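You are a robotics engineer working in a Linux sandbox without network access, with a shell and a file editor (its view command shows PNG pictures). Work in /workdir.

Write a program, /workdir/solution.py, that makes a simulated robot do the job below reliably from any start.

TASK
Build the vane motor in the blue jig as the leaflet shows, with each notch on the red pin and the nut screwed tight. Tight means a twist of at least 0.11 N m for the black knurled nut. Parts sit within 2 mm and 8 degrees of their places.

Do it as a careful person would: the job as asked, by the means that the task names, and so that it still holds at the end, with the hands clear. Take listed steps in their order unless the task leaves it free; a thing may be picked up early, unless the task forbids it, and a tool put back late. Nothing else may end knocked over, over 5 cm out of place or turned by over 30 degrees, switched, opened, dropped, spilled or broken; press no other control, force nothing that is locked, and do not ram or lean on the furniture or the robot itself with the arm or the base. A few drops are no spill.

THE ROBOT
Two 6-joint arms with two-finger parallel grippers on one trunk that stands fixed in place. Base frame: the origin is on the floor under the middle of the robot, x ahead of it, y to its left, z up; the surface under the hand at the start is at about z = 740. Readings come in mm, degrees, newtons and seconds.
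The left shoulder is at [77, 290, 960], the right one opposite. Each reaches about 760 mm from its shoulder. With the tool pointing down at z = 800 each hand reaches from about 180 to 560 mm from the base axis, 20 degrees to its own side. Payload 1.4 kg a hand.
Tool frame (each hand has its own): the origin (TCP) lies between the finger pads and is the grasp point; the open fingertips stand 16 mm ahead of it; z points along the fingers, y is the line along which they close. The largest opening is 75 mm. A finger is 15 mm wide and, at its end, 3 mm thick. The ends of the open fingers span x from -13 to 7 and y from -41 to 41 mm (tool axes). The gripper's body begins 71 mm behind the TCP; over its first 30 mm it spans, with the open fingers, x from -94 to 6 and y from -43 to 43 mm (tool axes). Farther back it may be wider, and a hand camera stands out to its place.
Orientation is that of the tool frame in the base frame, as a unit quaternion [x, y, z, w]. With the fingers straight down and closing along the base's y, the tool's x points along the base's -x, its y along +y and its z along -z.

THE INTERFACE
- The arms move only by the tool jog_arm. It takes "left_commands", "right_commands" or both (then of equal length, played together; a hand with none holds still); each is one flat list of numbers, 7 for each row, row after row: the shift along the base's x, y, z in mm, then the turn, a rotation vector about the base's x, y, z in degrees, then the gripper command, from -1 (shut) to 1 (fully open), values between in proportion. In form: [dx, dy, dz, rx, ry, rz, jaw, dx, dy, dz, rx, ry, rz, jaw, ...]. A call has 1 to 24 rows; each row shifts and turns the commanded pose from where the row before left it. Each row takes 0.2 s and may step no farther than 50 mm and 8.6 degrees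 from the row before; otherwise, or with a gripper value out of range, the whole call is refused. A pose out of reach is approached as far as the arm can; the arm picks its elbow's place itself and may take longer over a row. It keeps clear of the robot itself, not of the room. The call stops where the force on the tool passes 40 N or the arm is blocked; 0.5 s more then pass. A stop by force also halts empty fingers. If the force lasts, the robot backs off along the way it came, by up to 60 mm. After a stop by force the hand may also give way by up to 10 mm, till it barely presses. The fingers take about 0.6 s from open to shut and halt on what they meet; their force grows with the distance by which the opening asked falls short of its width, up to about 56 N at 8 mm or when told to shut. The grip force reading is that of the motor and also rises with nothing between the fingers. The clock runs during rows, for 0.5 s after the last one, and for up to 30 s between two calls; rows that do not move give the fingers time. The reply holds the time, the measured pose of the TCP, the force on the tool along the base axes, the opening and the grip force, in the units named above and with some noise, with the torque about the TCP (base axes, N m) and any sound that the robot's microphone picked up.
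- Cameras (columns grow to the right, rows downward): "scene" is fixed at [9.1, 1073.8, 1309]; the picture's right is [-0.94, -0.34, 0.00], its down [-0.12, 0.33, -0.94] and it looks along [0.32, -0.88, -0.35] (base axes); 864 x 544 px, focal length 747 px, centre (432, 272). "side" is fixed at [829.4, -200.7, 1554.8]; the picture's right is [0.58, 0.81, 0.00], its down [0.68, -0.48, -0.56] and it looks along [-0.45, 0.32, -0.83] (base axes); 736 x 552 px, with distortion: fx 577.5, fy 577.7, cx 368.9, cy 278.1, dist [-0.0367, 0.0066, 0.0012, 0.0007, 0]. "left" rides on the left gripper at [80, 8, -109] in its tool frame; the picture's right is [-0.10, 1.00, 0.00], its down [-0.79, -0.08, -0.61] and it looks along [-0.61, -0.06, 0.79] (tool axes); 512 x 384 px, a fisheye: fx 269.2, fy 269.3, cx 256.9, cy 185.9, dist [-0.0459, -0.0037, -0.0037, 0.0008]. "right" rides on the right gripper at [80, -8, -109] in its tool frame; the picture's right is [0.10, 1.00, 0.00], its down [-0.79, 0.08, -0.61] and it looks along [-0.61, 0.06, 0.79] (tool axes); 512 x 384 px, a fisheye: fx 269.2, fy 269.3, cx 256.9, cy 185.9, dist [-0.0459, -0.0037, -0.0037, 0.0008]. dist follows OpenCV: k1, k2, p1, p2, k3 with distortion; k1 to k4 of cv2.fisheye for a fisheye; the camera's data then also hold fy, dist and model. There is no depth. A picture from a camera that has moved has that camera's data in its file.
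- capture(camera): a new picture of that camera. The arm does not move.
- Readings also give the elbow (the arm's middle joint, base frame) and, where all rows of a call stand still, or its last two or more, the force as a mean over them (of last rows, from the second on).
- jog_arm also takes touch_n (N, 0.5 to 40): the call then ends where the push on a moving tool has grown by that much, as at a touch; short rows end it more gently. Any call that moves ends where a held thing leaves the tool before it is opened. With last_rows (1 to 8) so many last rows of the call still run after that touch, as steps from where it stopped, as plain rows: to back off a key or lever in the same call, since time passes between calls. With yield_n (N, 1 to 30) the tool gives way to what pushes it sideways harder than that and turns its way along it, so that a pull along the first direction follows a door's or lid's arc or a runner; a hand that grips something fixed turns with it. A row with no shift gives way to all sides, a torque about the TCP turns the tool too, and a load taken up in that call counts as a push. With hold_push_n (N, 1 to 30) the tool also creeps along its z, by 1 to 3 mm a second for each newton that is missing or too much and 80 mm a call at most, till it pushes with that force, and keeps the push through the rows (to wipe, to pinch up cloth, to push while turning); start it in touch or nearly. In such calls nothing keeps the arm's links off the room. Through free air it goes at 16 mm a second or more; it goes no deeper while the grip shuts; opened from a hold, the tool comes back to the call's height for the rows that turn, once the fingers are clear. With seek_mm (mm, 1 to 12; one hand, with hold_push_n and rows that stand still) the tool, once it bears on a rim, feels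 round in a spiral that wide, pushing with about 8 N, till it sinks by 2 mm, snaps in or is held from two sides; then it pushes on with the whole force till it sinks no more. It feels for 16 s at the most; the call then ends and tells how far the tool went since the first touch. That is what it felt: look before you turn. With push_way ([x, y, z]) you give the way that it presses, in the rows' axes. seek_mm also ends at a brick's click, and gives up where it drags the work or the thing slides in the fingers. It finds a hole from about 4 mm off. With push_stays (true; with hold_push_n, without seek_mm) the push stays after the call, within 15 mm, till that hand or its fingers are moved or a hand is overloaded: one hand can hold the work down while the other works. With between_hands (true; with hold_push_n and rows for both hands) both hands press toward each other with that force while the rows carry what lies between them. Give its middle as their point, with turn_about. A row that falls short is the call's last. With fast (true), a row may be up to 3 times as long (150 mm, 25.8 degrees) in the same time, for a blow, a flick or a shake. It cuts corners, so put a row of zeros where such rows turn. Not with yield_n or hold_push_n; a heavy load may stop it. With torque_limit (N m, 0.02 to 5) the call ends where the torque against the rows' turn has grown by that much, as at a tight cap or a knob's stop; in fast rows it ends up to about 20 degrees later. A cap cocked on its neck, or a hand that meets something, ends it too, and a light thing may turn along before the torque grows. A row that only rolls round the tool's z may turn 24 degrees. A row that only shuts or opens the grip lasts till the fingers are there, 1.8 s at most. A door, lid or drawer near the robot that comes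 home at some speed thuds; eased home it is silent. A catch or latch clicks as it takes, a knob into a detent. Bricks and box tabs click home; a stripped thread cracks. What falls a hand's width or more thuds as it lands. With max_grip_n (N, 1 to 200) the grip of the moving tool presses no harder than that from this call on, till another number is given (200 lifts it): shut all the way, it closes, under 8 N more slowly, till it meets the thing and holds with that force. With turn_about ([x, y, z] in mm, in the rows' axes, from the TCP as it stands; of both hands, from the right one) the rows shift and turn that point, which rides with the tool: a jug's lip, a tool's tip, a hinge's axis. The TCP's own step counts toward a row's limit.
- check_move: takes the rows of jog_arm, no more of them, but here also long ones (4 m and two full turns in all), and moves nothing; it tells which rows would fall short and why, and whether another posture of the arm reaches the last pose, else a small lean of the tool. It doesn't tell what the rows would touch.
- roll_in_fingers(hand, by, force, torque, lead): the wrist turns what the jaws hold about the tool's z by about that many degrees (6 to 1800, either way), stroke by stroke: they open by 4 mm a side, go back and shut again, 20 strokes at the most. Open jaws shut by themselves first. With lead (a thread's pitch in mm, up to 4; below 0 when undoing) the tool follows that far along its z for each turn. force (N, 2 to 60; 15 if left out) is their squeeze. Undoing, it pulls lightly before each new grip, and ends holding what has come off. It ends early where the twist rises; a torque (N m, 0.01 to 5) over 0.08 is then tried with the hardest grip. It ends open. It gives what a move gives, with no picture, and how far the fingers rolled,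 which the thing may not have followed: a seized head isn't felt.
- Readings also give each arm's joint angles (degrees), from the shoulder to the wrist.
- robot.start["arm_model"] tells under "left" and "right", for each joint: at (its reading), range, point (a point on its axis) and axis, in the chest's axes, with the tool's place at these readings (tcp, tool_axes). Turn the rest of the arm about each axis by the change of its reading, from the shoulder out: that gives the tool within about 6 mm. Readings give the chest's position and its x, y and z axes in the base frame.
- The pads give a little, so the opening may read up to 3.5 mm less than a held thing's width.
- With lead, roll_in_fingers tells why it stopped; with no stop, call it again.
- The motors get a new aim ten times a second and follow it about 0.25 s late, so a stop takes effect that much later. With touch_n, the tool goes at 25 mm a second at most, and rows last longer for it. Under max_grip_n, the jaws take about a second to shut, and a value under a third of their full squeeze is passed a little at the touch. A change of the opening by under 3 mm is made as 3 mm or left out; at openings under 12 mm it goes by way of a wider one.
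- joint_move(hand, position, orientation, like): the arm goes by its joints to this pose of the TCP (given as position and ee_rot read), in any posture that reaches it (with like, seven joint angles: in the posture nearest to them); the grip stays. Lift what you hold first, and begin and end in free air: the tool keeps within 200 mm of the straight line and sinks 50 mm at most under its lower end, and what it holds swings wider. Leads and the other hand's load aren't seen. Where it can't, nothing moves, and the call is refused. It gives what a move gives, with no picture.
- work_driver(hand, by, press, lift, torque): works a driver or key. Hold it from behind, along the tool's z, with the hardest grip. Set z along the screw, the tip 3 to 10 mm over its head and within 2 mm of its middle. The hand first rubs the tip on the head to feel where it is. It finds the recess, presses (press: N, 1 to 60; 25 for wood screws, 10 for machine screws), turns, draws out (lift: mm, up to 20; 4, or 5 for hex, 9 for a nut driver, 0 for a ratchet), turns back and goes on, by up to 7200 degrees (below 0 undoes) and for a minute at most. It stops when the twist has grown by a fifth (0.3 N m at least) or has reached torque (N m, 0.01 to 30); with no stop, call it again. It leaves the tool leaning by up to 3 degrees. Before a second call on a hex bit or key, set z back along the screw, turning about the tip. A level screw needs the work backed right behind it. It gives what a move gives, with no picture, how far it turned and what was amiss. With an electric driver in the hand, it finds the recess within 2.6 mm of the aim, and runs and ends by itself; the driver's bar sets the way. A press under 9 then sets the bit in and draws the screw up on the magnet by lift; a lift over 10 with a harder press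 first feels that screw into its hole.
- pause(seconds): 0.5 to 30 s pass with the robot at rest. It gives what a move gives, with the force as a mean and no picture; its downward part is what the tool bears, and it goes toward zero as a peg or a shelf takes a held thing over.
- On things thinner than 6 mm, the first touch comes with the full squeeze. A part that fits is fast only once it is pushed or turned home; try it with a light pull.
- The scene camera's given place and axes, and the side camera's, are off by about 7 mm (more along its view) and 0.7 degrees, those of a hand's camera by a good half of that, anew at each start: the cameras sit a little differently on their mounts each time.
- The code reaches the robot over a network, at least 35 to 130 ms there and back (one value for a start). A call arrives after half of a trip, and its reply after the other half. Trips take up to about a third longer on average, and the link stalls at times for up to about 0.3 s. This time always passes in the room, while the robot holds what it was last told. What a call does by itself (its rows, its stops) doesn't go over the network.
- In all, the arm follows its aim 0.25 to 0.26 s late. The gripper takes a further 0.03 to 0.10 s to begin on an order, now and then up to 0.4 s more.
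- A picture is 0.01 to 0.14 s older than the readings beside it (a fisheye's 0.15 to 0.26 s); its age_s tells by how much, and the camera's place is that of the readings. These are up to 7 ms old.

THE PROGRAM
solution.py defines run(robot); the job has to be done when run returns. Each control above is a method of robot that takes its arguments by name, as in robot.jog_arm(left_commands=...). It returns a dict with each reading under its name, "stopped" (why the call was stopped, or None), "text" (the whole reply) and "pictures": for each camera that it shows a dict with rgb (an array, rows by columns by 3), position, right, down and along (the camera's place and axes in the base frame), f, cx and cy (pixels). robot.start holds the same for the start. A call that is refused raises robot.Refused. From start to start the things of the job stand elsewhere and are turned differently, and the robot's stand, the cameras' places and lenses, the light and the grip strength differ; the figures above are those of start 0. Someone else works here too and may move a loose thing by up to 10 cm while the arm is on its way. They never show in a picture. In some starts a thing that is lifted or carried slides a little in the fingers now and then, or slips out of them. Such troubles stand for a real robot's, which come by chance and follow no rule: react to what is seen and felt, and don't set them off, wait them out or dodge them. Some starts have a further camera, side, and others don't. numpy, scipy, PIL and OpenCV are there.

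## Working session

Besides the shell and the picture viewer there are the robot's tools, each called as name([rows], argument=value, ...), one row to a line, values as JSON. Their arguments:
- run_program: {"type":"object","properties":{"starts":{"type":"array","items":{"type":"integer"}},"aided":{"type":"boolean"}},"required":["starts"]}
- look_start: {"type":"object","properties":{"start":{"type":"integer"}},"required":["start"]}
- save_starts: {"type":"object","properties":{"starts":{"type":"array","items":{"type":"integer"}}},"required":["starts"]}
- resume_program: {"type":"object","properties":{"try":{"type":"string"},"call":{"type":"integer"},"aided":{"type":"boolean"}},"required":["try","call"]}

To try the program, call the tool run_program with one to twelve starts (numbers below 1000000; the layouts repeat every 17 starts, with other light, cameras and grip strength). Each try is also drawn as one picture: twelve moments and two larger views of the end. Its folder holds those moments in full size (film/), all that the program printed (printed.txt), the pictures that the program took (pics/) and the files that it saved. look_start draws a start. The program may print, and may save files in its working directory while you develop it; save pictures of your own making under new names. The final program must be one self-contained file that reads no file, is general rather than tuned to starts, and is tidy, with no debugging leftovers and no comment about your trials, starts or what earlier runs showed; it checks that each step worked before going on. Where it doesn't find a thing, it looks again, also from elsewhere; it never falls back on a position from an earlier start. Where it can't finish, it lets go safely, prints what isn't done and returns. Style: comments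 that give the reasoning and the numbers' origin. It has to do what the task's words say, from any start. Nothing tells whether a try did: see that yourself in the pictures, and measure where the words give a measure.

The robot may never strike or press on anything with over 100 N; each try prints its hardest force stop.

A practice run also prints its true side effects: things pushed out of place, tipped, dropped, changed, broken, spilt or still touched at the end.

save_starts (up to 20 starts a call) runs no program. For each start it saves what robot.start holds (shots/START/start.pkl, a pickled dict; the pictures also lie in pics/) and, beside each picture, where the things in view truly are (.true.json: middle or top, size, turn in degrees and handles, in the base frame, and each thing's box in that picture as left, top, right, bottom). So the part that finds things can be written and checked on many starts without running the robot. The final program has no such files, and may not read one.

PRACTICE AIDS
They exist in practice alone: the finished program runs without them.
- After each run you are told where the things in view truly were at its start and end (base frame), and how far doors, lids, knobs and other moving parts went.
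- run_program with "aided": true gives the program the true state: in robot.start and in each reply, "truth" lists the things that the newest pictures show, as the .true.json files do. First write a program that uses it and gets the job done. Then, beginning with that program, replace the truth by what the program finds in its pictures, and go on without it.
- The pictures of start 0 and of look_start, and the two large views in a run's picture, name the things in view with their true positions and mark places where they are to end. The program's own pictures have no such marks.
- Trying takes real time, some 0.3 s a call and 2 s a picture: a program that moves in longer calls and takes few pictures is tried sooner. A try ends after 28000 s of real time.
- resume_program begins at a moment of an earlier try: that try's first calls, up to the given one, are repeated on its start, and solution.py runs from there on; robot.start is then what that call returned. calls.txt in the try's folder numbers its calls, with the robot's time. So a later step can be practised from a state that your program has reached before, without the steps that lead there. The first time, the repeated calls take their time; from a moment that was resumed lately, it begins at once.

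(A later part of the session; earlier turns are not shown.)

```bash
cd /workdir && wc -l src/*.py
```

```text
   375 src/a_geometry.py
   220 src/b_vision.py
   342 src/c_arm.py
   181 src/d_bench.py
   170 src/e_plan.py
   340 src/f_survey.py
   576 src/g_job.py
  2204 total
```

```bash
cd /workdir && cat src/g_job.py
```

```text
# ---------------------------------------------------------------- taking a thing and seating it

def report(twist):  # DEBUG
    return (twist * [1, 1, 1, 57.3, 57.3, 57.3]).round(1)  # DEBUG


SIGHT = rotation([0, -np.arctan2(80, 125), 0])  # tool axes, turned so that z runs from the camera to the fingertips


class Hole:
    """Where round the believed place the way in may lie, given the spots that were tried in vain."""

    SPOTS = np.stack(np.meshgrid(*[np.arange(-3, 3.1, 0.25)] * 2), -1).reshape(-1, 2)

    def __init__(self, play):
        self.play, self.chance = play, np.exp(-0.5 * (self.SPOTS ** 2).sum(1))

    def missed(self, spot):
        self.chance *= 1 - 0.6 * np.exp(-0.5 * (((self.SPOTS - spot) / self.play) ** 2).sum(1))

    def likeliest(self):
        return self.SPOTS[self.chance.argmax()]


class Hand:
    """One arm's dealings with one thing."""

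    def __init__(self, bench, way):
        self.bench, self.way, self.arm, self.thing = bench, way, way.arm, way.thing
        self.shape, self.part = way.grips.shape, way.grips.part
        self.held = self.gripped = inverse(way.hold)  # the thing in the tool frame: now, and at the grip
        self.jig = bench.calibration.jig  # as this hand's newest picture shows it
        self.seat, self.touched = way.seat, False
        self.place = inverse(self.jig) @ way.seat.frame

    def holding(self):
        """The pads give, so the opening reads up to 3.5 mm under the width."""
        return self.arm.jaw == -1 and max(1.5, self.part.width - 4.5) < self.arm.opening < self.part.width + 2

    def hover(self):
        """Looks down on the thing from the safe height."""
        self.bench.call(self.arm)
        self.arm.set_jaw(self.part.span)
        frame = self.thing.frame
        self.arm.travel(raised(frame @ self.way.hold, max(30, SAFE - frame[2, 3] - self.part.tips)))
        if not self.bench.check_round(self.thing, self.arm.look()):
            self.thing.balked.append(heading(self.arm.tool()))
            raise Lost(f'the {self.shape.name} is not where it was')

    def feel_bench(self):
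        """Finds a small thing's distance: it lies where the line of sight meets the bench that the tips touch."""
        arm = self.arm
        if arm.touch_down(raised(self.thing.frame @ self.way.hold, -self.part.tips)):
            picture = arm.look()
            level = min(carry(picture.tool, picture.fingers.corners(side))[:, 2].min() for side in (1, -1))
            sight = self.thing.frame[:3, 3] - picture.camera[:3, 3]
            guess = pose(sight * (level - self.thing.frame[2, 3]) / sight[2]) @ self.thing.frame
            fit = best_fit(self.shape, search(self.shape, guess, picture, 4, 0.8) + [guess], picture,
                           spread([3, 3, 0.1], 0.3), blockers=self.bench.things(self.thing))
            print('   felt', fit.count, round(fit.support, 2), report(gap(self.thing.frame, fit.frame)), 'level', round(level, 1), arm.reply[arm.hand + '_ft_force'])  # DEBUG
            if fit.support > 0.5:
                self.bench.update(self.thing, fit.frame)

    def close_in(self):
        """Brings the open fingers round the thing, until they stand well for the grip.

        The fingers centre the thing between them, and the picture tells where it sits along
        them. But a thin part needs the right height, and a vane needs the right corner.
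        """
        arm, part, goal = self.arm, self.part, self.thing.frame @ self.way.hold
        thin = part.top - part.tips < 8
        allowed = np.array([1.2, 2.5, 3.0] if self.shape is VANE else [2.0, 2.5, 1.2 if thin else 2.5])
        for attempt in range(7):
            miss = gap(goal, arm.tool())
            along = miss[:3] @ upright(0, 0, 0, heading(arm.tool()))[:3, :3] + 1.5 * UP * (self.shape is VANE)
            print('   at', along.round(1), report(miss)[3:])  # DEBUG
            if (np.abs(along) < allowed * (1 + attempt / 5)).all():
                return
            if attempt > 0 and along[2] > 6:
                break
            if np.abs(along[:2]).max() < 4 and abs(along[2]) < allowed[2]:
                arm.peck(goal, TIPS.mean(0), 0, False)
            else:
                arm.drop_in(goal)
        self.thing.balked.append(heading(goal))
        raise Trouble(f'the fingers do not get round the {self.shape.name}')

    def take(self):
        arm, part, hold = self.arm, self.part, self.way.hold
        arm.span = part.span
        arm.set_jaw(part.wide)
        arm.travel(raised(self.thing.frame @ hold, part.top - part.tips + 11))
        before, picture = self.thing.frame, arm.look()
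        there = self.bench.check(self.thing, picture, 10)
        if self.thing.strayed and self.shape in (NUT, UPTURNED[NUT]):
            self.bench.check_nut(self.thing, picture)
        if self.thing.shape is not self.shape or abs(yaw_of(inverse(before) @ self.thing.frame)) > 20:
            raise Trouble(f'the {self.shape.name} is turned otherwise than it seemed from above')
        if not there:
            raise Lost(f'the {self.shape.name} is not where it was')
        if part.needs_feeling(self.thing):
            self.feel_bench()
            arm.drop_in(self.thing.frame @ hold)
        else:
            arm.line(self.thing.frame @ hold, 50)
        self.close_in()
        arm.grip(0)
        arm.play(max_grip_n=200)
        print('   gripped', arm.opening, arm.reply[arm.hand + '_finger_force'])  # DEBUG
        picture = arm.look()
        if not self.holding():
            self.thing.balked.append(heading(picture.tool))
            raise Lost(f'the fingers shut without the {self.shape.name}')
        if self.thing.slot is not None:
            self.bench.check(self.thing, picture, 4)
        self.gripped = inverse(picture.tool) @ self.thing.frame
        if self.shape is VANE:  # measured: a slanting look puts it too far off, by 1 mm at a lean of 30 degrees
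            self.gripped = pose(SIGHT[:, 2] * -self.way.lean / 30) @ self.gripped
        self.gripped[1, 3] = 0
        shifts = () if self.shape.on_side else (-3, -1.5, 1.5, 3)  # on its side, a thing fits too poorly to choose
        self.see_held(picture, [(pose(SIGHT[:, 0] * x), 0.05) for x in shifts], 0)
        if self.shape in PLATES:
            frame = picture.tool @ self.held
            self.held = inverse(picture.tool) @ to_notch(frame, picture, frame)
        self.gripped = self.held
        self.thing.slot, self.thing.balked, arm.load, arm.span = None, [], part.weight, 75

    def see_held(self, picture, changes, strictness):
        """Measures how the thing sits in the fingers: as at the grip, or after one of the changes.

        The smaller the thing, the less one picture tells about its distance, so there each fit
        keeps to its guess. A change has to earn its handicap in support, and each millimetre
        by which a guess needs correcting counts against it by the strictness.
        """
        if not self.holding():
            raise Lost(f'the {self.shape.name} is not in the fingers')
        doubt, axes = spread([1.2, 0.5, self.part.width / 100], [1, 1.5, 1.5]), picture.tool[:3, :3] @ SIGHT
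        self.held, least, samples = self.gripped, 0, 0
        for change, handicap in [(np.eye(4), 0), *changes] * (self.shape.name != 'vane'):  # a vane hardly shows
            guess = picture.tool @ change @ self.gripped
            fit = Fit(self.shape, guess, [picture], doubt, axes)
            samples = samples or fit.count + 5  # a guess gains nothing by hiding the edges that speak against it
            correction = abs(gap(guess, fit.frame)[:3] @ axes[:, 0])
            merit = min(fit.support, fit.found.sum() / samples) - handicap - strictness * correction
            if handicap == 0 or merit > least and fit.support > 0.5: print('   held', fit.count, round(fit.support, 2), report(gap(self.gripped, inverse(picture.tool) @ fit.frame)), 'total', report(gap(inverse(self.way.hold), inverse(picture.tool) @ fit.frame)), 'anew' * (handicap > 0), round(merit, 2))  # DEBUG
            if merit > least and fit.support > 0.5:
                self.held, least = inverse(picture.tool) @ fit.frame, merit
            if handicap == 0 and merit > 0.75:
                break
        LOG.notes.append(('held', len(LOG.log), self.shape.name, inverse(picture.camera) @ picture.tool @ self.held, inverse(picture.camera) @ picture.tool @ self.gripped))  # DEBUG

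    def see_jig(self, picture, span=0):
        """Fits the jig, so that the arm's remaining errors drop out of the place of the seat."""
        blockers = self.bench.stack(self.jig) + [Thing(self.shape, picture.tool @ self.held)] * self.holding()
        guesses = [self.jig] + (search(JIG, self.jig, picture, span, 1.5) if span else [])
        fit = best_fit(JIG, guesses, picture, spread(3, 0.7), blockers=blockers, reach=6)
        print('   jig', fit.count, round(fit.support, 2), report(gap(self.jig, fit.frame)), 'tilt', round(tilt_of(fit.frame), 2))  # DEBUG
        LOG.notes.append(('jig', len(LOG.log), 'jig', inverse(picture.camera) @ fit.frame))  # DEBUG
        if fit.support > 0.5:
            self.jig = fit.frame
        if self.shape is VANE:  # the rotor has some play in its socket
            rotor = self.bench.built[2]
            blockers = [thing for thing in blockers if thing.shape is not ROTOR]
            play = spread([0.7, 0.7, 0.3], [0.2, 0.2, 4])
            fit = Fit(ROTOR, self.jig @ rotor.frame, [picture], play, blockers=blockers)
            print('   rotor', fit.count, round(fit.support, 2), report(gap(self.jig @ rotor.frame, fit.frame)))  # DEBUG
            if fit.support > 0.6:
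                frame = inverse(self.jig) @ fit.frame
                frame = upright(*np.clip(frame[:2, 3], -0.8, 0.8), rotor.frame[2, 3], yaw_of(frame))
                self.place, rotor.frame = frame @ inverse(rotor.frame) @ self.place, frame

    def see(self, span=0):
        """The thing may slide toward the fingertips, and once it has met something, swing between the pads."""
        picture, middle = self.arm.look(), pose(TIPS.mean(0))
        slides = [(pose(UP * slide), 0.05) for slide in (2, 4, 6)]
        swings = [(moved(middle, np.radians([0, 0, 0, 0, swing, 0])) @ inverse(middle), 0.15)
                  for swing in (-20, -12, -6, 6, 12, 20) if self.touched]
        self.see_held(picture, slides + swings, 0.2)
        self.see_jig(picture, span)
        drift = self.way.hold @ self.held
        if tilt_of(drift) > 10 or (self.part.period and abs(yaw_of(drift)) > 15):
            raise Trouble(f'the {self.shape.name} sits askew in the fingers')

    def target(self, rise, spot=(0, 0)):
        """The tool's pose that holds the thing this far over its seat."""
        return self.jig @ raised(self.place, rise) @ pose((*spot, 0)) @ inverse(self.held)

    def miss(self):
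        """How far the thing is from its seat, as a twist in the seat's axes."""
        return gap(np.eye(4), inverse(self.jig @ self.place) @ self.arm.tool() @ self.held)

    def approach(self):
        """Looks from well over the jig, and comes down to the gate; the aim is set right before anything is near."""
        arm, seat = self.arm, self.seat
        arm.travel(self.target(seat.clear + 16), self.part.tips)
        self.see(8)
        arm.follow([arm.reaching(self.target(rise)) for rise in sorted({seat.gate + 5, seat.clear + 5})[::-1]], 60)
        self.see()

    def press(self, ledge):
        """Follows the thing down for as long as it sinks, and returns the height at which it stops."""
        while max(0.5, self.seat.aim + 2.5) < (rise := self.miss()[2]) < ledge - 1:
            ledge = rise
            self.arm.line(self.target(max(rise - 14, self.seat.aim)), 40, False)
            print('  lower', report(self.miss()), self.arm.reply[self.arm.hand + '_ft_force'])  # DEBUG
        return rise

    def insert(self):
        """Pecks at the gate until the thing goes in, and so on at every later ledge, until it is seated."""
        arm, seat = self.arm, self.seat
        self.approach()
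        ledge, hole, blocked = seat.gate, Hole(seat.play), False
        for attempt in range(24):
            miss, spot = self.miss(), hole.likeliest()
            leaning = np.degrees(np.hypot(*miss[3:5])) > (3 if self.shape is VANE else 1.5) + attempt / 8
            askew = leaning or np.hypot(*(miss[:2] - spot)) > 3.5  # beyond what the wrist alone can put right
            print('  over', round(ledge, 1), report(miss), spot, 'askew' * int(askew), 'high' * int(miss[2] > seat.gate + 11))  # DEBUG
            if miss[2] > seat.gate + 11:  # it has come down on the end of the thread
                self.approach()
                continue
            if askew:
                arm.drop_in(self.target(ledge + 4, spot))
            else:
                lift = blocked or miss[2] < ledge + 1.5
                arm.peck(self.target(ledge, spot), self.held[:3, 3], min(8, ledge - seat.aim), lift)
                self.touched = True
                print('  peck', report(self.miss()), arm.reply[arm.hand + '_ft_force'])  # DEBUG
                if (rise := self.press(ledge)) < ledge - 2.5:
                    ledge, hole = rise, Hole(seat.play)
            blocked = not askew
            self.see()
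            # The fingers may be what stops it: a thing that stays a little high, but right
            # over its seat, is let go in the end, and the look afterward decides.
            miss = self.miss()
            if miss[2] < seat.loose + 1.5 * (attempt > 5 and np.hypot(*miss[:2]) < 0.8):
                return
            if blocked:
                hole.missed(miss[:2])
        raise Trouble(f'the {self.shape.name} does not go in')

    def true_up(self):
        """Taps a vane along its slot to the inner end, which lies half a millimetre from its place.

        Nothing guides it that way, and the shoulder's arc carries it up to 3 mm as it goes in.
        """
        inner = -0.5 * np.sign(self.place[:2, 0] @ self.place[:2, 3])
        for _ in range(4):
            miss = self.miss()
            print('  true', report(miss), inner)  # DEBUG
            if abs(miss[0] - inner) < 0.6 and miss[2] < self.seat.loose + 1:
                return
            self.arm.peck(self.target(min(miss[2], self.seat.aim + 1), (inner, 0)), self.held[:3, 3], 0, False)
            self.see()

    def set_down(self, seat):
        """Stands the thing on the bench, going down until it no longer follows."""
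        self.place = inverse(self.jig) @ seat.frame
        self.arm.travel(self.target(12), 35)  # of all things the rotor hangs lowest
        self.arm.touch_down(self.target(0))
        print('  set down', report(gap(self.jig @ self.place, self.arm.tool() @ self.held)), self.arm.reply[self.arm.hand + '_ft_force'], np.degrees(self.arm.joints).round())  # DEBUG
        self.let_go(self.part.wide)
        self.thing.frame[2, 3] = TABLE  # however it sat in the fingers

    def put_aside(self):
        """Stands the thing at the free place that this grip reaches best."""
< truncated lines 266-296 >
...), self.shape.name, inverse(picture.camera) @ fit.frame))  # DEBUG
        if fit.support < 0.5:
            return False
        if self.shape is NUT:  # the bearing has much its outline; only the nut is a third as bright as the plate
            top, plate = (picture.colours(carry(fit.frame, hoop(*circle)))[:, 0] for circle in ((9, 16), (24, -11)))
            if np.median(top) > 0.42 * np.percentile(plate, 75):
                return False
        self.bench.update(self.thing, fit.frame)
        if self.shape is ROTOR:  # its square has some play in the socket
            self.place = self.place @ upright(0, 0, 0, yaw_of(inverse(home) @ fit.frame))
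        return gap(home, fit.frame)[2] < 2

    def verify(self):
        """Looks whether the part lies home, if need be from more sides; if so it counts as built in."""
        for view in [None, *self.bench.views_of(self.arm, self.jig @ self.place, 3)]:
            if view is not None:
                self.arm.travel(view)
            picture = self.arm.look()
            self.see_jig(picture, 0 if view is None else 8)
            if self.lies_home(picture):
                self.bench.loose.remove(self.thing)
                self.bench.built.append(Thing(self.shape, upright(*self.place[:3, 3], yaw_of(self.place))))
                return
        raise Trouble(f'the {self.shape.name} does not lie home')


class Spanner(Hand):
    """Screws the nut down in strokes, as far round as an arm can go without letting go."""

    TRAVEL, PITCH = 8, 1.25  # from where the nut catches down to the bearing, and of the thread
    OPENING = 50
    # The robot's stop goes by the torque beyond its own friction, so 0.16 N m pass the 0.11 asked.
    # At this squeeze the pads slip near 0.27 N m, which keeps a late stop from harming the thread.
    TORQUE, SQUEEZE = 0.16, 40

    def __init__(self, bench):
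        grips, frame = Grips(bench.arms, NUT), raised(bench.calibration.jig @ bench.built.pop().frame, -self.TRAVEL)
        grip, sweep = grips.longest_turn(frame, (0, self.TRAVEL), self.OPENING, bench.obstacles())
        super().__init__(bench, Way(Thing(NUT, frame), grips, grip, Seat(frame)))
        self.sweep, self.rise = min(sweep - YAW_STEP, 200), self.TRAVEL
        self.idle = [0.1]  # torque readings of strokes that ran free: the wrist's own friction
        print('== spanner call', LOG.base + len(LOG.log), self.arm.hand, grips.kinds[grip[0]][1:], 'cost 0 sweep', self.sweep)  # DEBUG
        if self.sweep < 40:
            raise Trouble('no arm can turn the nut')

    def arc(self, end, rise):
        """Joint waypoints round the shaft, to this many degrees clockwise from the start of a stroke."""
        start = wrapped(-yaw_of(inverse(self.jig @ self.place) @ self.arm.tool() @ self.held) - 100) + 100
        return [self.arm.reaching(self.jig @ self.place @ upright(0, 0, rise, -angle) @ self.way.hold)
                for angle in np.linspace(start, end, int(abs(end - start) / 10) + 2)[1:]]

    def measure(self):
        """Finds how high the nut still stands, and brings the open fingers round it."""
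        picture = self.arm.look()
        self.see_jig(picture, 6)
        seat = self.jig @ self.place
        guesses = [raised(seat, self.rise + change) for change in (0, -2, 2)]
        fit = best_fit(NUT, guesses, picture, spread([0.4, 0.4, 3], 0.3))
        if fit.support > 0.45:
            self.rise = np.clip(gap(seat, fit.frame)[2], 0, self.TRAVEL)
        print('  nut', fit.count, round(fit.support, 2), round(gap(seat, fit.frame)[2], 1), 'hand', report(self.miss()), [(t['centre'][2], t['yaw']) for t in LOG.log[-1][2].get('truth', []) if 'nut' in t['name']])  # DEBUG
        for _ in range(3):
            if np.abs(self.miss()[:3] - UP * self.rise).max() > 2.5:
                self.arm.drop_in(self.target(self.rise))

    def stroke(self, degrees, speed):
        """Grips, turns, lets go and turns back; tells whether the nut resisted."""
        arm = self.arm
        arm.grip(0)
        arm.play(max_grip_n=self.SQUEEZE)
        if not self.holding():
            raise Trouble('the fingers shut without the nut')
        self.rise = max(0, self.rise - degrees / 360 * self.PITCH)
        stop = arm.follow(self.arc(degrees, self.rise - 1), speed, False, torque_limit=self.TORQUE)
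        # The robot may miss a twist that rises within a row; then the reading at the end shows it.
        twist = arm.reply[arm.hand + '_ft_torque'][2]
        resisted = 'torque' in stop or 'left the tool' in stop or twist > np.median(self.idle) + self.TORQUE
        self.idle += [twist] * (not stop and not resisted)
        resisted &= self.holding()  # fingers that have slid off the top tell nothing
        print('   stroke', degrees, report(self.miss()), arm.reply[arm.hand + '_ft_force'], twist, arm.opening, arm.reply[arm.hand + '_finger_force'], stop[:90] or None)  # DEBUG
        arm.grip(self.OPENING)
        arm.play()
        arm.follow(self.arc(0, self.rise))
        return resisted

    def tighten(self):
        """The nut is tight when it is seen down on the bearing and resists two strokes in a row.

        Pads that slip fast over the knurl may show little torque, so near the end every
        other stroke is a short, slow one.
        """
        self.bench.call(self.arm)
        self.arm.set_jaw(self.OPENING)
        self.arm.travel(self.target(self.rise + 10))
        self.see_jig(self.arm.look(), 8)
        self.arm.line(self.target(self.rise), 50)
        resisted, short = 0, False
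        for _ in range(int(self.TRAVEL / self.PITCH * 360 / self.sweep) + 24):
            self.measure()
            if resisted > 1 and self.rise < 2:
                return
            if resisted > 3:
                raise Trouble(f'the nut jams {self.rise:.0f} mm over the bearing')
            short = resisted > 0 or (self.rise < 1.2 and not short)
            resisted = resisted + 1 if self.stroke(*((30, 20) if short else (self.sweep, 160))) else 0
        raise Trouble('the nut does not get tight')


# ---------------------------------------------------------------- the job

def stacked(height, clear, gate, loose=1.5):
    """A seat on the jig's axis, from heights over the bench."""
    return Seat(upright(0, 0, height), clear - height, gate - height, loose)


# The leaflet's order. The posts end at 67, the rotor's body at 57.5, its shaft at 70.5, its thread
# at 84. The fingers cannot follow the upper bearing into its pocket, nor a vane into its slot:
# those are let go once they are guided, and slide the rest of the way.
STEPS = [(BEARING, stacked(21, 67, 24, 1.6)), (LOWER_PLATE, stacked(24, 67, 67)), (ROTOR, stacked(8, 34, 34)),
         (CYLINDER, stacked(34, 84, 67)), *[(VANE, Seat(None, 23.3, 23.3, 19.5, 17, (1.0, 0.5)))] * 4,
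         (UPPER_PLATE, stacked(58, 84, 70.5)), (BEARING, stacked(63, 84, 70.5, 5)), (NUT, stacked(79, 84, 84, 2.5))]
PATIENCE, MOVES = 12, 45  # mishaps, and moves of parts, after which the job is given up


class Job:
    def __init__(self, robot):
        self.arms = [Arm(robot, hand) for hand in ('left', 'right')]
        self.bench = Bench(self.arms)
        self.hand, self.spanner, self.failures, self.moves = None, None, 0, 0

    def seats(self, shape, seat):
        """The places that are still open for this shape."""
        jig = self.bench.calibration.jig
        if isinstance(shape, Fallen):  # it is first righted on the bench, and taken anew from there
            thing = next(thing for thing in self.bench.loose if thing.shape is shape)
            return [Seat(stop @ upright(0, 0, 0, yaw) @ shape.swung)
                    for stop in self.bench.stops(thing) for yaw in (0, 180)]
        if shape is not VANE:
            return [seat.at(jig @ seat.frame)]
        slots = [self.bench.built[2].frame @ upright(0, 0, 26.2, yaw) @ pose((14.7, 0, 0)) for yaw in range(0, 360, 90)]
        return [seat.at(jig @ slot) for slot in slots if all(apart(slot, part.frame) > 7 for part in self.bench.built)]

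    def plan(self, shape, seat):
        """The next move: straight into the jig, or if that is too awkward, to a stop on the bench."""
        bench, grips, seats = self.bench, Grips(self.arms, shape), self.seats(shape, seat)
        things = [thing for thing in bench.loose if thing.shape is shape]
        things = [thing for thing in things if apart(thing.frame, bench.calibration.jig) < 45] or things
        taking = [grips.taking(thing, bench.obstacles(thing)) for thing in things]
        putting = [grips.putting(seat, bench.obstacles(things[0])) for seat in seats]
        ways = [[grips.best_way(thing, seat, take, put, grips.turns()) for seat, put in zip(seats, putting)]
                for thing, take in zip(things, taking)]
        # The vanes are paired with the slots so that none is left with a slot that it cannot reach.
        count = min(len(things), len(seats))
        pairings = [list(zip(some, others)) for some in itertools.combinations(range(len(things)), count)
                    for others in itertools.permutations(range(len(seats)), count)]
        pairs = min(pairings, key=lambda pairs: sum(min(ways[t][s].cost, 20) for t, s in pairs))
        t, s = min(pairs, key=lambda pair: ways[pair[0]][pair[1]].cost)
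        best = self.relay(ways[t][s], putting[s] if shape is VANE else np.min(putting, axis=0))
        if best.cost == np.inf and self.arms[0].bend > 15:
            for arm in self.arms:  # better a shaky arm than none
                arm.bend -= 7
            return self.plan(shape, seat)
        if best.cost == np.inf:
            raise Trouble(f'no arm can bring the {shape.name} to the jig')
        return best

    def relay(self, best, putting):
        """The way to a stop on the bench that is better than this straight one, or else this one."""
        thing, grips, obstacles = best.thing, best.grips, self.bench.obstacles(best.thing)
        options = [grips, Grips(self.arms, FALLEN, ENDWISE)] if thing.shape is FALLEN else [grips]
        taking = [option.taking(thing, obstacles) for option in options]
        if best.cost > min(table.min() for table in taking) + putting.min() + 3:
            for stop in self.bench.stops(thing):
                stopping = [option.taking(Thing(thing.shape, stop), obstacles) for option in options]
                onward = grips.onward(stopping[0], putting)
                ways = [option.by_way_of(thing, Seat(stop), take, put, onward)
                        for option, take, put in zip(options, taking, stopping)]
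                best = min(best, *ways, key=lambda way: way.cost)
        return best

    def move(self, shape, seat):
        """Makes one move; the plan is made anew if the close look shows things otherwise."""
        self.moves += 1
        if self.moves > MOVES:
            raise Trouble(f'the {shape.name} is moved about in vain')
        for _ in range(3):
            shape = next(thing.shape for thing in self.bench.loose if thing.shape.name == shape.name)
            way = self.plan(shape, seat)
            print('==', shape.name + ' off its foot' * isinstance(shape, Fallen), 'call', LOG.base + len(LOG.log), way.arm.hand, way.grips.kinds[way.grip[0]][1:], 'endwise' * (way.grips.part is ENDWISE), 'cost', round(way.cost, 1), 'at', way.thing.frame[:2, 3].round(), 'to', way.seat.frame[:3, 3].round(), 'yaws', [round(heading(f @ way.hold)) for f in (way.thing.frame, way.seat.frame)])  # DEBUG
            self.hand = hand = Hand(self.bench, way)
            hand.hover()
            costs = way.grips.taking(way.thing, self.bench.obstacles(way.thing))
            if way.thing.shape is shape and costs[way.grip] < way.taking + 0.8:
                break
        hand.take()
        if way.seat.gate == 0:
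            return hand.set_down(way.seat)
        checkpoint(self)  # DEBUG
        hand.insert()
        if shape is VANE:
            hand.true_up()
        hand.let_go(hand.part.ajar)
        hand.verify()

    def tighten(self):
        self.hand = self.spanner
        self.hand.tighten()

    def free_hand(self):
        """Takes the working hand up, and stands what it still holds on the bench."""
        hand = self.hand
        hand.arm.span = 75
        if hand is self.spanner or not hand.holding():
            if hand.arm.load:  # it has dropped, so it is to be sought under the hand
                hand.thing.frame = upright(*hand.arm.tool()[:2, 3], TABLE, yaw_of(hand.thing.frame))
            hand.arm.load = 0
            if hand.arm.jaw == -1:
                hand.arm.grip(hand.part.ajar)
            hand.arm.line(raised(hand.arm.tool(), 30), 60, False)
        else:
            hand.put_aside()

    def recover(self, trouble):
        """Puts things right for another try of the step that went wrong."""
        self.failures += 1
        if self.hand is None or self.failures > PATIENCE:
            raise trouble
        print(f'Trying again, because {trouble}.')
        print('!!', trouble)  # DEBUG
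        try:
            self.free_hand()
        except Trouble as further:
            return self.recover(further)
        if isinstance(trouble, Lost) and self.hand is not self.spanner:
            self.bench.seek(self.hand.thing)

    def attempt(self, step, *arguments):
        """Tries one step and tells whether it worked."""
        checkpoint(self)  # DEBUG
        self.hand = None
        try:
            step(*arguments)
        except Trouble as trouble:
            self.recover(trouble)
            return False
        return True

    def build(self):
        self.bench.survey()
        while len(self.bench.built) < len(STEPS):
            if self.spanner: break  # DEBUG
            self.attempt(self.move, *STEPS[len(self.bench.built)])
        if self.spanner: self.bench.built.append(Thing(NUT, raised(self.spanner.place, 8)))  # DEBUG
        self.spanner = Spanner(self.bench)
        while not self.attempt(self.tighten):
            pass
        self.hand = None

    def left_to_do(self):
        parts = [] if self.spanner else [shape.name for shape, _ in STEPS[len(self.bench.built):]]
        return ', '.join([f'fit the {name}' for name in parts] + ['tighten the nut'])

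    def withdraw(self):
        """Stands down whatever is still held, and takes both hands away from the work."""
        if self.hand is not None:
            self.free_hand()
        for arm in self.arms:
            self.bench.park(arm)


def run(robot):
    job = Job(robot) if not RESUME else resumed(robot)
    try:
        job.build()
    except (Trouble, ValueError) as trouble:  # the latter if a fit or a plan has nothing to go on
        if not isinstance(trouble, Trouble): __import__('traceback').print_exc()  # DEBUG
        print(f'Not done: {job.left_to_do()}. Stopped because {trouble}.')
    try:
        job.withdraw()
    except Trouble as trouble:
        print(f'Not done: take the hands away. Stopped because {trouble}.')
```

```bash
cd /workdir && cat src/c_arm.py
```

```text
# ---------------------------------------------------------------- the arms

JOINTS = [0, 1, 3, 4, 5, 6]  # of the seven that the robot lists, one is fixed
SHOULDER, ELBOW, WRIST = 1, 2, [3, 4, 5]
# How far friction lets each joint trail its aim, measured by small steps; each arm refines it.
TRAIL = np.radians([0.25, 0.75, 0.6, 0.45, 0.5, 0.35])
# A pulse of one row moves a wrist joint once it passes the trail, then by 1 / 2.3 of the rest.
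PULSE_GAIN = 2.3
STIFFNESS = np.array([80, 80, 80, 40, 10, 10]) * 1000.0  # N mm per radian, from the force readings
SAFE = TABLE + 100  # the tallest thing, the finished motor, stands 88 mm high
# The robot lets no corner of the fingers, the gripper or the camera come nearer
# than x = 160 under z = 860, where its own beam is, nor within 70 mm of the
# axis of the arm's own shoulder (found with check_move).
BEAM_X, BEAM_Z, MAST = 160 + 6, 860 + 8, 70 + 25
# An arm's unknown errors, in this order, and how large each tends to be.
OFFSET, SAG, BASE, EYE = slice(0, 6), slice(6, 12), slice(12, 15), slice(15, 21)
ERROR_SIZES = np.r_[np.radians([2.5] * 6), np.radians([0.01, 0.3, 0.3, 0.6, 0.6, 0.01]) / 100,
                    [8, 5, 5], spread(4, 0.4)]


def hand_corners(opening):
    """The corners of fingers, body and camera in the tool frame, as columns; the four of the tips come first."""
    fingers = [(x, opening / 2 + y, z) for x, y, z in (
        (7, 4, 16), (-6, 4, 16), (7, 18, -35), (-60, 18, -35), (10, 27, -50), (-98, 27, -50))]
    fixed = [(-96, 43, -88), (104, 18, -118), (95, 18, -97)]
    return np.array([[x, side * y, z, 1] for x, y, z in fingers + fixed for side in (1, -1)]).T


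class Kinematics:
    """Where one arm's tool is for given joint readings, as the motors have it and in truth."""

    def __init__(self, start, hand):
        self.hand, self.side = hand, 1 if hand == 'left' else -1
        model, camera = start['arm_model'][hand], start['pictures'][hand]
        chest = pose(start['chest position'], squared(start['chest axes']))
        self.zero = np.radians(model['at'])[JOINTS]
        self.limits = np.radians(model['range'])[JOINTS].T
        self.pivots = carry(chest, model['point'])[JOINTS]
        axes = np.array(model['axis'])[JOINTS] @ chest[:3, :3].T
        self.axes = axes / np.linalg.norm(axes, axis=1)[:, None]
        self.home = chest @ pose(model['tcp'], squared(model['tool_axes']))
        self.mount = inverse(self.home) @ pose(
            camera['position'], squared([camera['right'], camera['down'], camera['along']]))
        self.errors = np.zeros(len(ERROR_SIZES))
        self.bend = 29  # the least for the elbow: a straighter arm creeps, and reads forces that are not there
        self.span = 75  # the opening that its moves leave room for

    def chain(self, joints):
        """The tool's pose by the model, and its twist for a unit turn of each joint."""
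        turns, pivots = rotation(self.axes * (joints - self.zero)[..., None]), self.pivots[..., None]
        links = pose((pivots - turns @ pivots)[..., 0], turns)
        frames = np.stack(list(itertools.accumulate(np.moveaxis(links, -3, 0), np.matmul)), -3)
        tool = frames[..., -1, :, :] @ self.home
        axes = frames[..., :3, :3] @ self.axes[..., None]
        arms = (frames[..., :3, :3] @ pivots)[..., 0] + frames[..., :3, 3] - tool[..., None, :3, 3]
        return tool, np.concatenate([skew(arms) @ axes, axes], -2)[..., 0].swapaxes(-1, -2)

    def solve(self, frame, joints):
        """Joint angles for a pose, starting from the given ones, and whether they reach it."""
        weight = np.array([1, 1, 1, 200, 200, 200])
        for _ in range(16):
            tool, slopes = self.chain(joints)
            error, slopes = (gap(tool, frame) * weight)[..., None], slopes.swapaxes(-1, -2) * weight
            size = np.linalg.norm(error, axis=-2, keepdims=True)
            if size.max() < 0.02:
                break
            normal = slopes @ slopes.swapaxes(-1, -2) + np.eye(6) * np.minimum(100, 5 * size)
            step = np.linalg.solve(normal, slopes @ error)[..., 0]
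            step *= 0.6 / np.maximum(0.6, np.abs(step).max(-1, keepdims=True))
            joints = np.clip(joints + step, *self.limits)
        return joints, size[..., 0, 0] < 0.02

    def levers(self, joints):
        """The lever of the hand's weight about each joint; the weight sits 100 mm behind the TCP."""
        tool, slopes = self.chain(joints)
        return -(slopes[..., :3, :] + 100 * skew(tool[..., :3, 2]) @ slopes[..., 3:, :])[..., 2, :]

    def true_joints(self, joints):
        joints = joints + self.errors[OFFSET]
        return joints + self.errors[SAG] * self.levers(joints)

    def truly(self, joints):
        return pose(self.errors[BASE]) @ self.chain(self.true_joints(joints))[0]

    def eye(self):
        """The camera in the tool frame."""
        return moved(self.mount, self.errors[EYE])

    def joints_for(self, frames, span=None):
        """The readings at which the tool is truly at these poses, and the degrees left to any limit.

        Those are -inf where a pose is out of reach.
        """
        way = frames[..., :2, 3] - self.pivots[0, :2]
        azimuth = np.degrees(np.arctan2(way[..., 1], way[..., 0]))
        roll = wrapped(heading(frames) - azimuth)
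        guess = np.stack(np.broadcast_arrays(-self.side * azimuth, 40, 75, 60, 90, self.side * roll), -1)
        joints, reached = self.solve(pose(-self.errors[BASE]) @ frames, np.radians(guess))
        joints = joints - self.errors[SAG] * self.levers(joints) - self.errors[OFFSET]
        low = np.maximum(self.limits[0], np.radians([-180, -180, self.bend, -180, 0, -180]))
        room = np.degrees(np.minimum(joints - low, self.limits[1] - joints).min(-1))
        x, y, z, _ = np.moveaxis(self.chain(joints)[0] @ hand_corners(span or self.span), -2, 0)
        clear = ((x > BEAM_X) | (z > BEAM_Z)) & (np.hypot(x - self.pivots[0, 0], y - self.pivots[0, 1]) > MAST)
        return joints, np.where(reached & clear.all(-1), room, -np.inf)

    def hidden(self, frames, thing):
        """The share of a thing's top that the beam's edge (x = 157, z = 850 in pictures) hides from the camera."""
        x, _, z = np.moveaxis((frames @ self.mount)[..., :3, 3], -1, 0)
        middle, radius = carry(thing.frame, UP * thing.shape.high[2]), thing.shape.radius + 5
        shadow = 157 + (157 - x) * (850 - middle[2]) / np.maximum(z - 850, 1)
        return ramp(shadow, middle[0] - radius, middle[0] + radius)

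    def reaching(self, frame):
        """The readings for a pose; if it is too far the wrist leans in, if too near the hand moves out."""
        joints, room = self.joints_for(frame)
        if room > 1:
            return joints
        way = np.r_[frame[:2, 3] - self.pivots[0, :2], 0]
        axis = np.cross(way, UP) / np.linalg.norm(way)
        changes = [change for size in np.r_[0.5:6:0.5, 6:45:3] for change in (
            np.r_[0, 0, 0, np.radians(size) * axis], [2 * size, 0, 0, 0, 0, 0],
            np.r_[0, 0, 0, np.radians(size) * UP], np.r_[0, 0, 0, np.radians(-size) * UP])]
        joints, room = self.joints_for(moved(frame, np.array(changes)))
        if room.max() <= 1:
            raise Trouble(f'the {self.hand} arm cannot reach {frame[:3, 3].round()}')
        return joints[np.argmax(room > 1)]

    def straight(self, start, goal):
        """Joint waypoints, 20 mm apart, of the straight way between two poses."""
        twist = gap(start, goal)
        count = int(np.linalg.norm(twist[:3]) / 20) + 1
        return [self.reaching(moved(start, twist * (k + 1) / count)) for k in range(count)]


class Arm(Kinematics):
    """Moves one arm. Every move is laid out in joint angles, because friction acts joint by joint."""

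    def __init__(self, robot, hand):
        super().__init__(robot.start, hand)
        self.robot, self.rows = robot, []
        self.aim, self.jaw, self.load = self.zero.copy(), 1.0, 0.0
        self.bias, self.trail = np.zeros(6), TRAIL.copy()  # bias: against unmodelled weight
        self.breakaway = TRAIL[WRIST]
        self.adrift = False  # after a stop, until the robot's command is known again
        self.refused = []    # joint aims that the robot would not go to
        self.note(robot.start)

    def note(self, reply):
        """Keeps the readings of a reply: the angles, good to 0.06 degrees, refined by the pose."""
        self.reply = reply
        listed = np.radians(reply[self.hand + '_joint angles'])[JOINTS]
        read = pose(reply[self.hand + '_position'], Rotation.from_quat(reply[self.hand + '_ee_rot']).as_matrix())
        tool, slopes = self.chain(listed)
        weight = np.radians(0.06) / spread(0.15, 0.06)
        error, slopes = gap(tool, read) * weight, slopes * weight[:, None]
        self.joints = listed + np.linalg.solve(slopes.T @ slopes + np.eye(6), slopes.T @ error)
        self.opening = reply[self.hand + '_grip_width']

    def tool(self):
        return self.truly(self.joints)

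    def slopes_at(self, point):
        """The twist of a point of the tool for a unit turn of each joint."""
        tool, slopes = self.chain(self.true_joints(self.joints))
        return lever(tool[:3, :3] @ point) @ slopes

    def resting(self, joints):
        """The aims that hold the joints there, midway in their friction, with the load in the hand."""
        return joints + self.bias + self.load * self.chain(joints)[1][..., 2, :] / STIFFNESS

    def queue(self, aims):
        """Adds rows that take the command through these joint aims; a step over the limits is split."""
        for aim in np.clip(aims, *self.limits):
            whole = gap(self.chain(self.aim)[0], self.chain(aim)[0])
            count = int(max(np.linalg.norm(whole[:3]) / 48, np.degrees(np.linalg.norm(whole[3:])) / 8.3)) + 1
            frames = self.chain(np.linspace(self.aim, aim, count + 1))[0]
            self.rows += [[*step[:3], *np.degrees(step[3:]), self.jaw]
                          for step in gap(frames[:-1], frames[1:]).round(9)]
            self.aim = aim

    def order(self, control, **arguments):
        """Calls one of the robot's controls; returns why it fell short, if it did."""
        try:
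            self.note(control(**arguments))
            why = self.reply['stopped'] or 'out of reach' * ('out of reach' in self.reply['text'])
        except self.robot.Refused as refusal:
            why = str(refusal)
        if why:
            if 'torque' not in why: print('!! STOP call', LOG.base + len(LOG.log), why[:70], [line[:150] for line in self.reply['text'].split('\n') if 'out of reach' in line])  # DEBUG
            self.refused += [self.aim] * (why == 'out of reach')
            self.aim, self.adrift = self.joints.copy(), True
        return why

    def play(self, **options):
        """Sends the queued rows. A stop is trouble, except that under a torque limit it is returned."""
        rows, self.rows, why = self.rows, [], ''
        while rows and not why:
            commands = {self.hand + '_commands': np.ravel(rows[:24]).tolist()}
            rows, why = rows[24:], self.order(self.robot.jog_arm, **commands, **options)
        if why and 'torque_limit' in options:
            return why
        if self.adrift:
            self.regain()
        if why:
            raise (Lost if 'left the tool' in why else Trouble)(f'the {self.hand} arm fell short: {why}')
        return ''

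    def regain(self):
        """After a stop the robot's command is unknown; a joint move to the present pose sets it anew."""
        self.aim, self.adrift = self.joints.copy(), False
        self.order(self.robot.joint_move, hand=self.hand, position=self.reply[self.hand + '_position'],
                   orientation=self.reply[self.hand + '_ee_rot'], like=self.reply[self.hand + '_joint angles'])

    def glide(self, path, speed):
        """Queues a ride through joint aims at up to speed (mm/s; 4 mm count as a degree of the tool).

        It always ends at 30 mm/s, so that the joints always trail alike when they stop.
        """
        path = np.array([self.aim, *path])
        twists = (self.chain((path[1:] + path[:-1]) / 2)[1] @ np.diff(path, axis=0)[..., None])[..., 0]
        shifts, turns = np.linalg.norm(twists.reshape(-1, 2, 3), axis=2).T
        marks = np.r_[0, np.cumsum(np.maximum(shifts, 4 * np.degrees(turns)) + 1e-3)]
        for count in itertools.count(1):
            row = np.arange(count)
            pace = np.minimum(np.minimum(12 + 10 * row, 6 + 7 * row[::-1]), 0.2 * speed)
            if pace.sum() >= marks[-1]:
                break
        at = np.cumsum(pace) / pace.sum() * marks[-1]
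        self.queue(np.stack([np.interp(at, marks, column) for column in path.T], 1))

    def follow(self, path, speed=160, free=True, **options):
        """Goes through joint waypoints, each aim leading by what its joint trails.

        free: nothing is touched, so a joint that was running at the end shows by its miss
        how far off its lead is.
        """
        path = np.array([self.joints, *path])
        steps = np.diff(path, axis=0)
        lead = self.trail * np.tanh(3 * steps / self.trail)
        self.queue([self.resting(path[0]) + lead[0]])
        self.glide(self.resting(path[1:]) + lead, speed)
        self.queue([self.aim] * 2)
        stop = self.play(**options)
        if free and np.linalg.norm(gap(self.truly(path[-1]), self.tool())[:3]) > 12:  # far more than friction explains
            print('!! adrift', LOG.base + len(LOG.log), report(gap(self.truly(path[-1]), self.tool())), np.degrees(self.joints).round())  # DEBUG
            return self.regain()
        miss = np.clip(path[-1] - self.joints, -0.01, 0.01) * (free & (np.abs(steps[-1]) > 1.2 * self.trail))
        self.bias += 0.2 * miss
        self.trail = np.clip(self.trail + 0.2 * miss * np.sign(steps[-1]), 0.5 * TRAIL, 2 * TRAIL)
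        if np.abs(self.bias).max() > np.radians(1):  # more than weight explains: the command is not as reckoned
            print('!! bias', LOG.base + len(LOG.log), np.degrees(self.bias).round(1))  # DEBUG
            self.bias = np.zeros(6)
            self.regain()
        LOG.notes.append(('follow', len(LOG.log), steps[-1], path[-1] - self.joints, self.bias.copy(), self.trail.copy(), free, self.load))  # DEBUG
        return stop

    def line(self, goal, speed=80, free=True):
        """Moves the tool straight to a pose."""
        self.follow(self.straight(self.tool(), goal), speed, free)

    def drop_in(self, goal):
        """Comes down onto a pose anew from 10 mm above: a short, direct move would end in a jump."""
        for rise in (10, 0):
            self.follow([self.reaching(raised(goal, rise))], 60)

    def touch_down(self, goal):
        """Goes down to a pose and beyond, and tells whether something stopped the tool.

        A free move ends at most 4 mm high. The last aim, 14 mm beyond, presses with 6 N.
        """
        for depth in (8, 14):
            self.line(raised(goal, -depth), 30, False)
            if self.tool()[2, 3] > goal[2, 3] - depth + 4.5:
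                return True
        return False

    def travel(self, goal, hang=0.0):
        """Goes up to the safe height, across by the joints and down. hang: of a load, under the tips."""
        level = SAFE + 18 + hang
        start = self.tool()
        if apart(start, goal) < 20 and np.linalg.norm(gap(start, goal)[3:]) < 0.15:
            return self.line(goal, 120)
        over = raised(goal, max(0, level - goal[2, 3]))
        path = self.straight(start, raised(start, max(0, level - start[2, 3])))
        for joints in np.linspace(path[-1], self.reaching(over), 9)[1:]:
            between = self.truly(joints)
            path.append(self.reaching(raised(between, max(0, level - between[2, 3]))))
        self.follow(path + self.straight(over, goal) * int(over[2, 3] > goal[2, 3]))

    def peck(self, goal, point, depth, lift):
        """Brings a point of the tool down onto its goal, aiming depth (mm) beyond it.

        Friction makes a slow push end in a jump of millimetres, but a short pulse moves a
        wrist joint by tenths. So the wrist aims the point (after a lift, if it rests on something)
        and then the shoulder alone comes down. Each millimetre of depth presses with 0.4 N.
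        """
        slopes, used = self.slopes_at(point), [SHOULDER, *WRIST]
        error = gap(self.tool() @ pose(point), goal @ pose(point))
        step, start = np.zeros(6), self.joints
        step[used] = np.linalg.solve(slopes[[0, 1, 2, 5]][:, used], error[[0, 1, 2, 5]])
        taps = np.clip(step[WRIST], -0.025, 0.025)
        down = np.eye(6)[SHOULDER] * -np.sign(slopes[2, SHOULDER])
        high = self.resting(start) - lift * down * (self.trail + np.radians(0.8))
        self.queue([high] * (2 if lift else 1))
        high[WRIST] += taps
        pulse = high.copy()
        pulse[WRIST] += self.breakaway * np.tanh(taps / 0.0007) + (PULSE_GAIN - 1) * taps
        low = high.copy()
        low[SHOULDER] = (self.resting(start) + step + down * (self.trail + depth / abs(slopes[2, SHOULDER])))[SHOULDER]
        self.queue([pulse, high, (high + low) / 2, low, low, low])
        self.play()
        # What a tap fell short by shows how much of the pulse went into breaking away.
        short = (taps - (self.joints - start)[WRIST]) * np.sign(taps) * (np.abs(taps) > 0.001)
        self.breakaway = np.clip(self.breakaway + np.clip(0.7 * short, -0.003, 0.003), 0.002, 0.03)
        LOG.notes.append(('peck', len(LOG.log), step, self.joints - start, self.breakaway.copy()))  # DEBUG

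    def set_jaw(self, opening):
        """Sets the opening for the next rows; the 75 mm span the command's range in proportion."""
        self.jaw = opening / 37.5 - 1

    def grip(self, opening):
        """Queues taking the strain off the joints, so that nothing jumps, and then moving the fingers."""
        self.queue([self.resting(self.joints)] * 2)
        self.set_jaw(opening)
        self.queue([self.aim] * 2)

    def capture(self):
        return Picture(self, self.robot.capture(camera=self.hand)['pictures'][self.hand])

    def look(self):
        """A picture taken at rest. A stretched arm creeps on for a while, and its pictures lag by degrees."""
        picture = self.capture()
        for _ in range(4 if np.degrees(self.joints[ELBOW]) < 50 else 0):
            if self.order(self.robot.pause, seconds=0.5):
                self.regain()
            earlier, picture = picture, self.capture()
            if (drift := picture.drift(earlier)) > 0.3: print('   drift', round(drift, 1), round(np.degrees(self.joints[ELBOW])))  # DEBUG
            if picture.drift(earlier) < 0.5:
                break
        return picture
```

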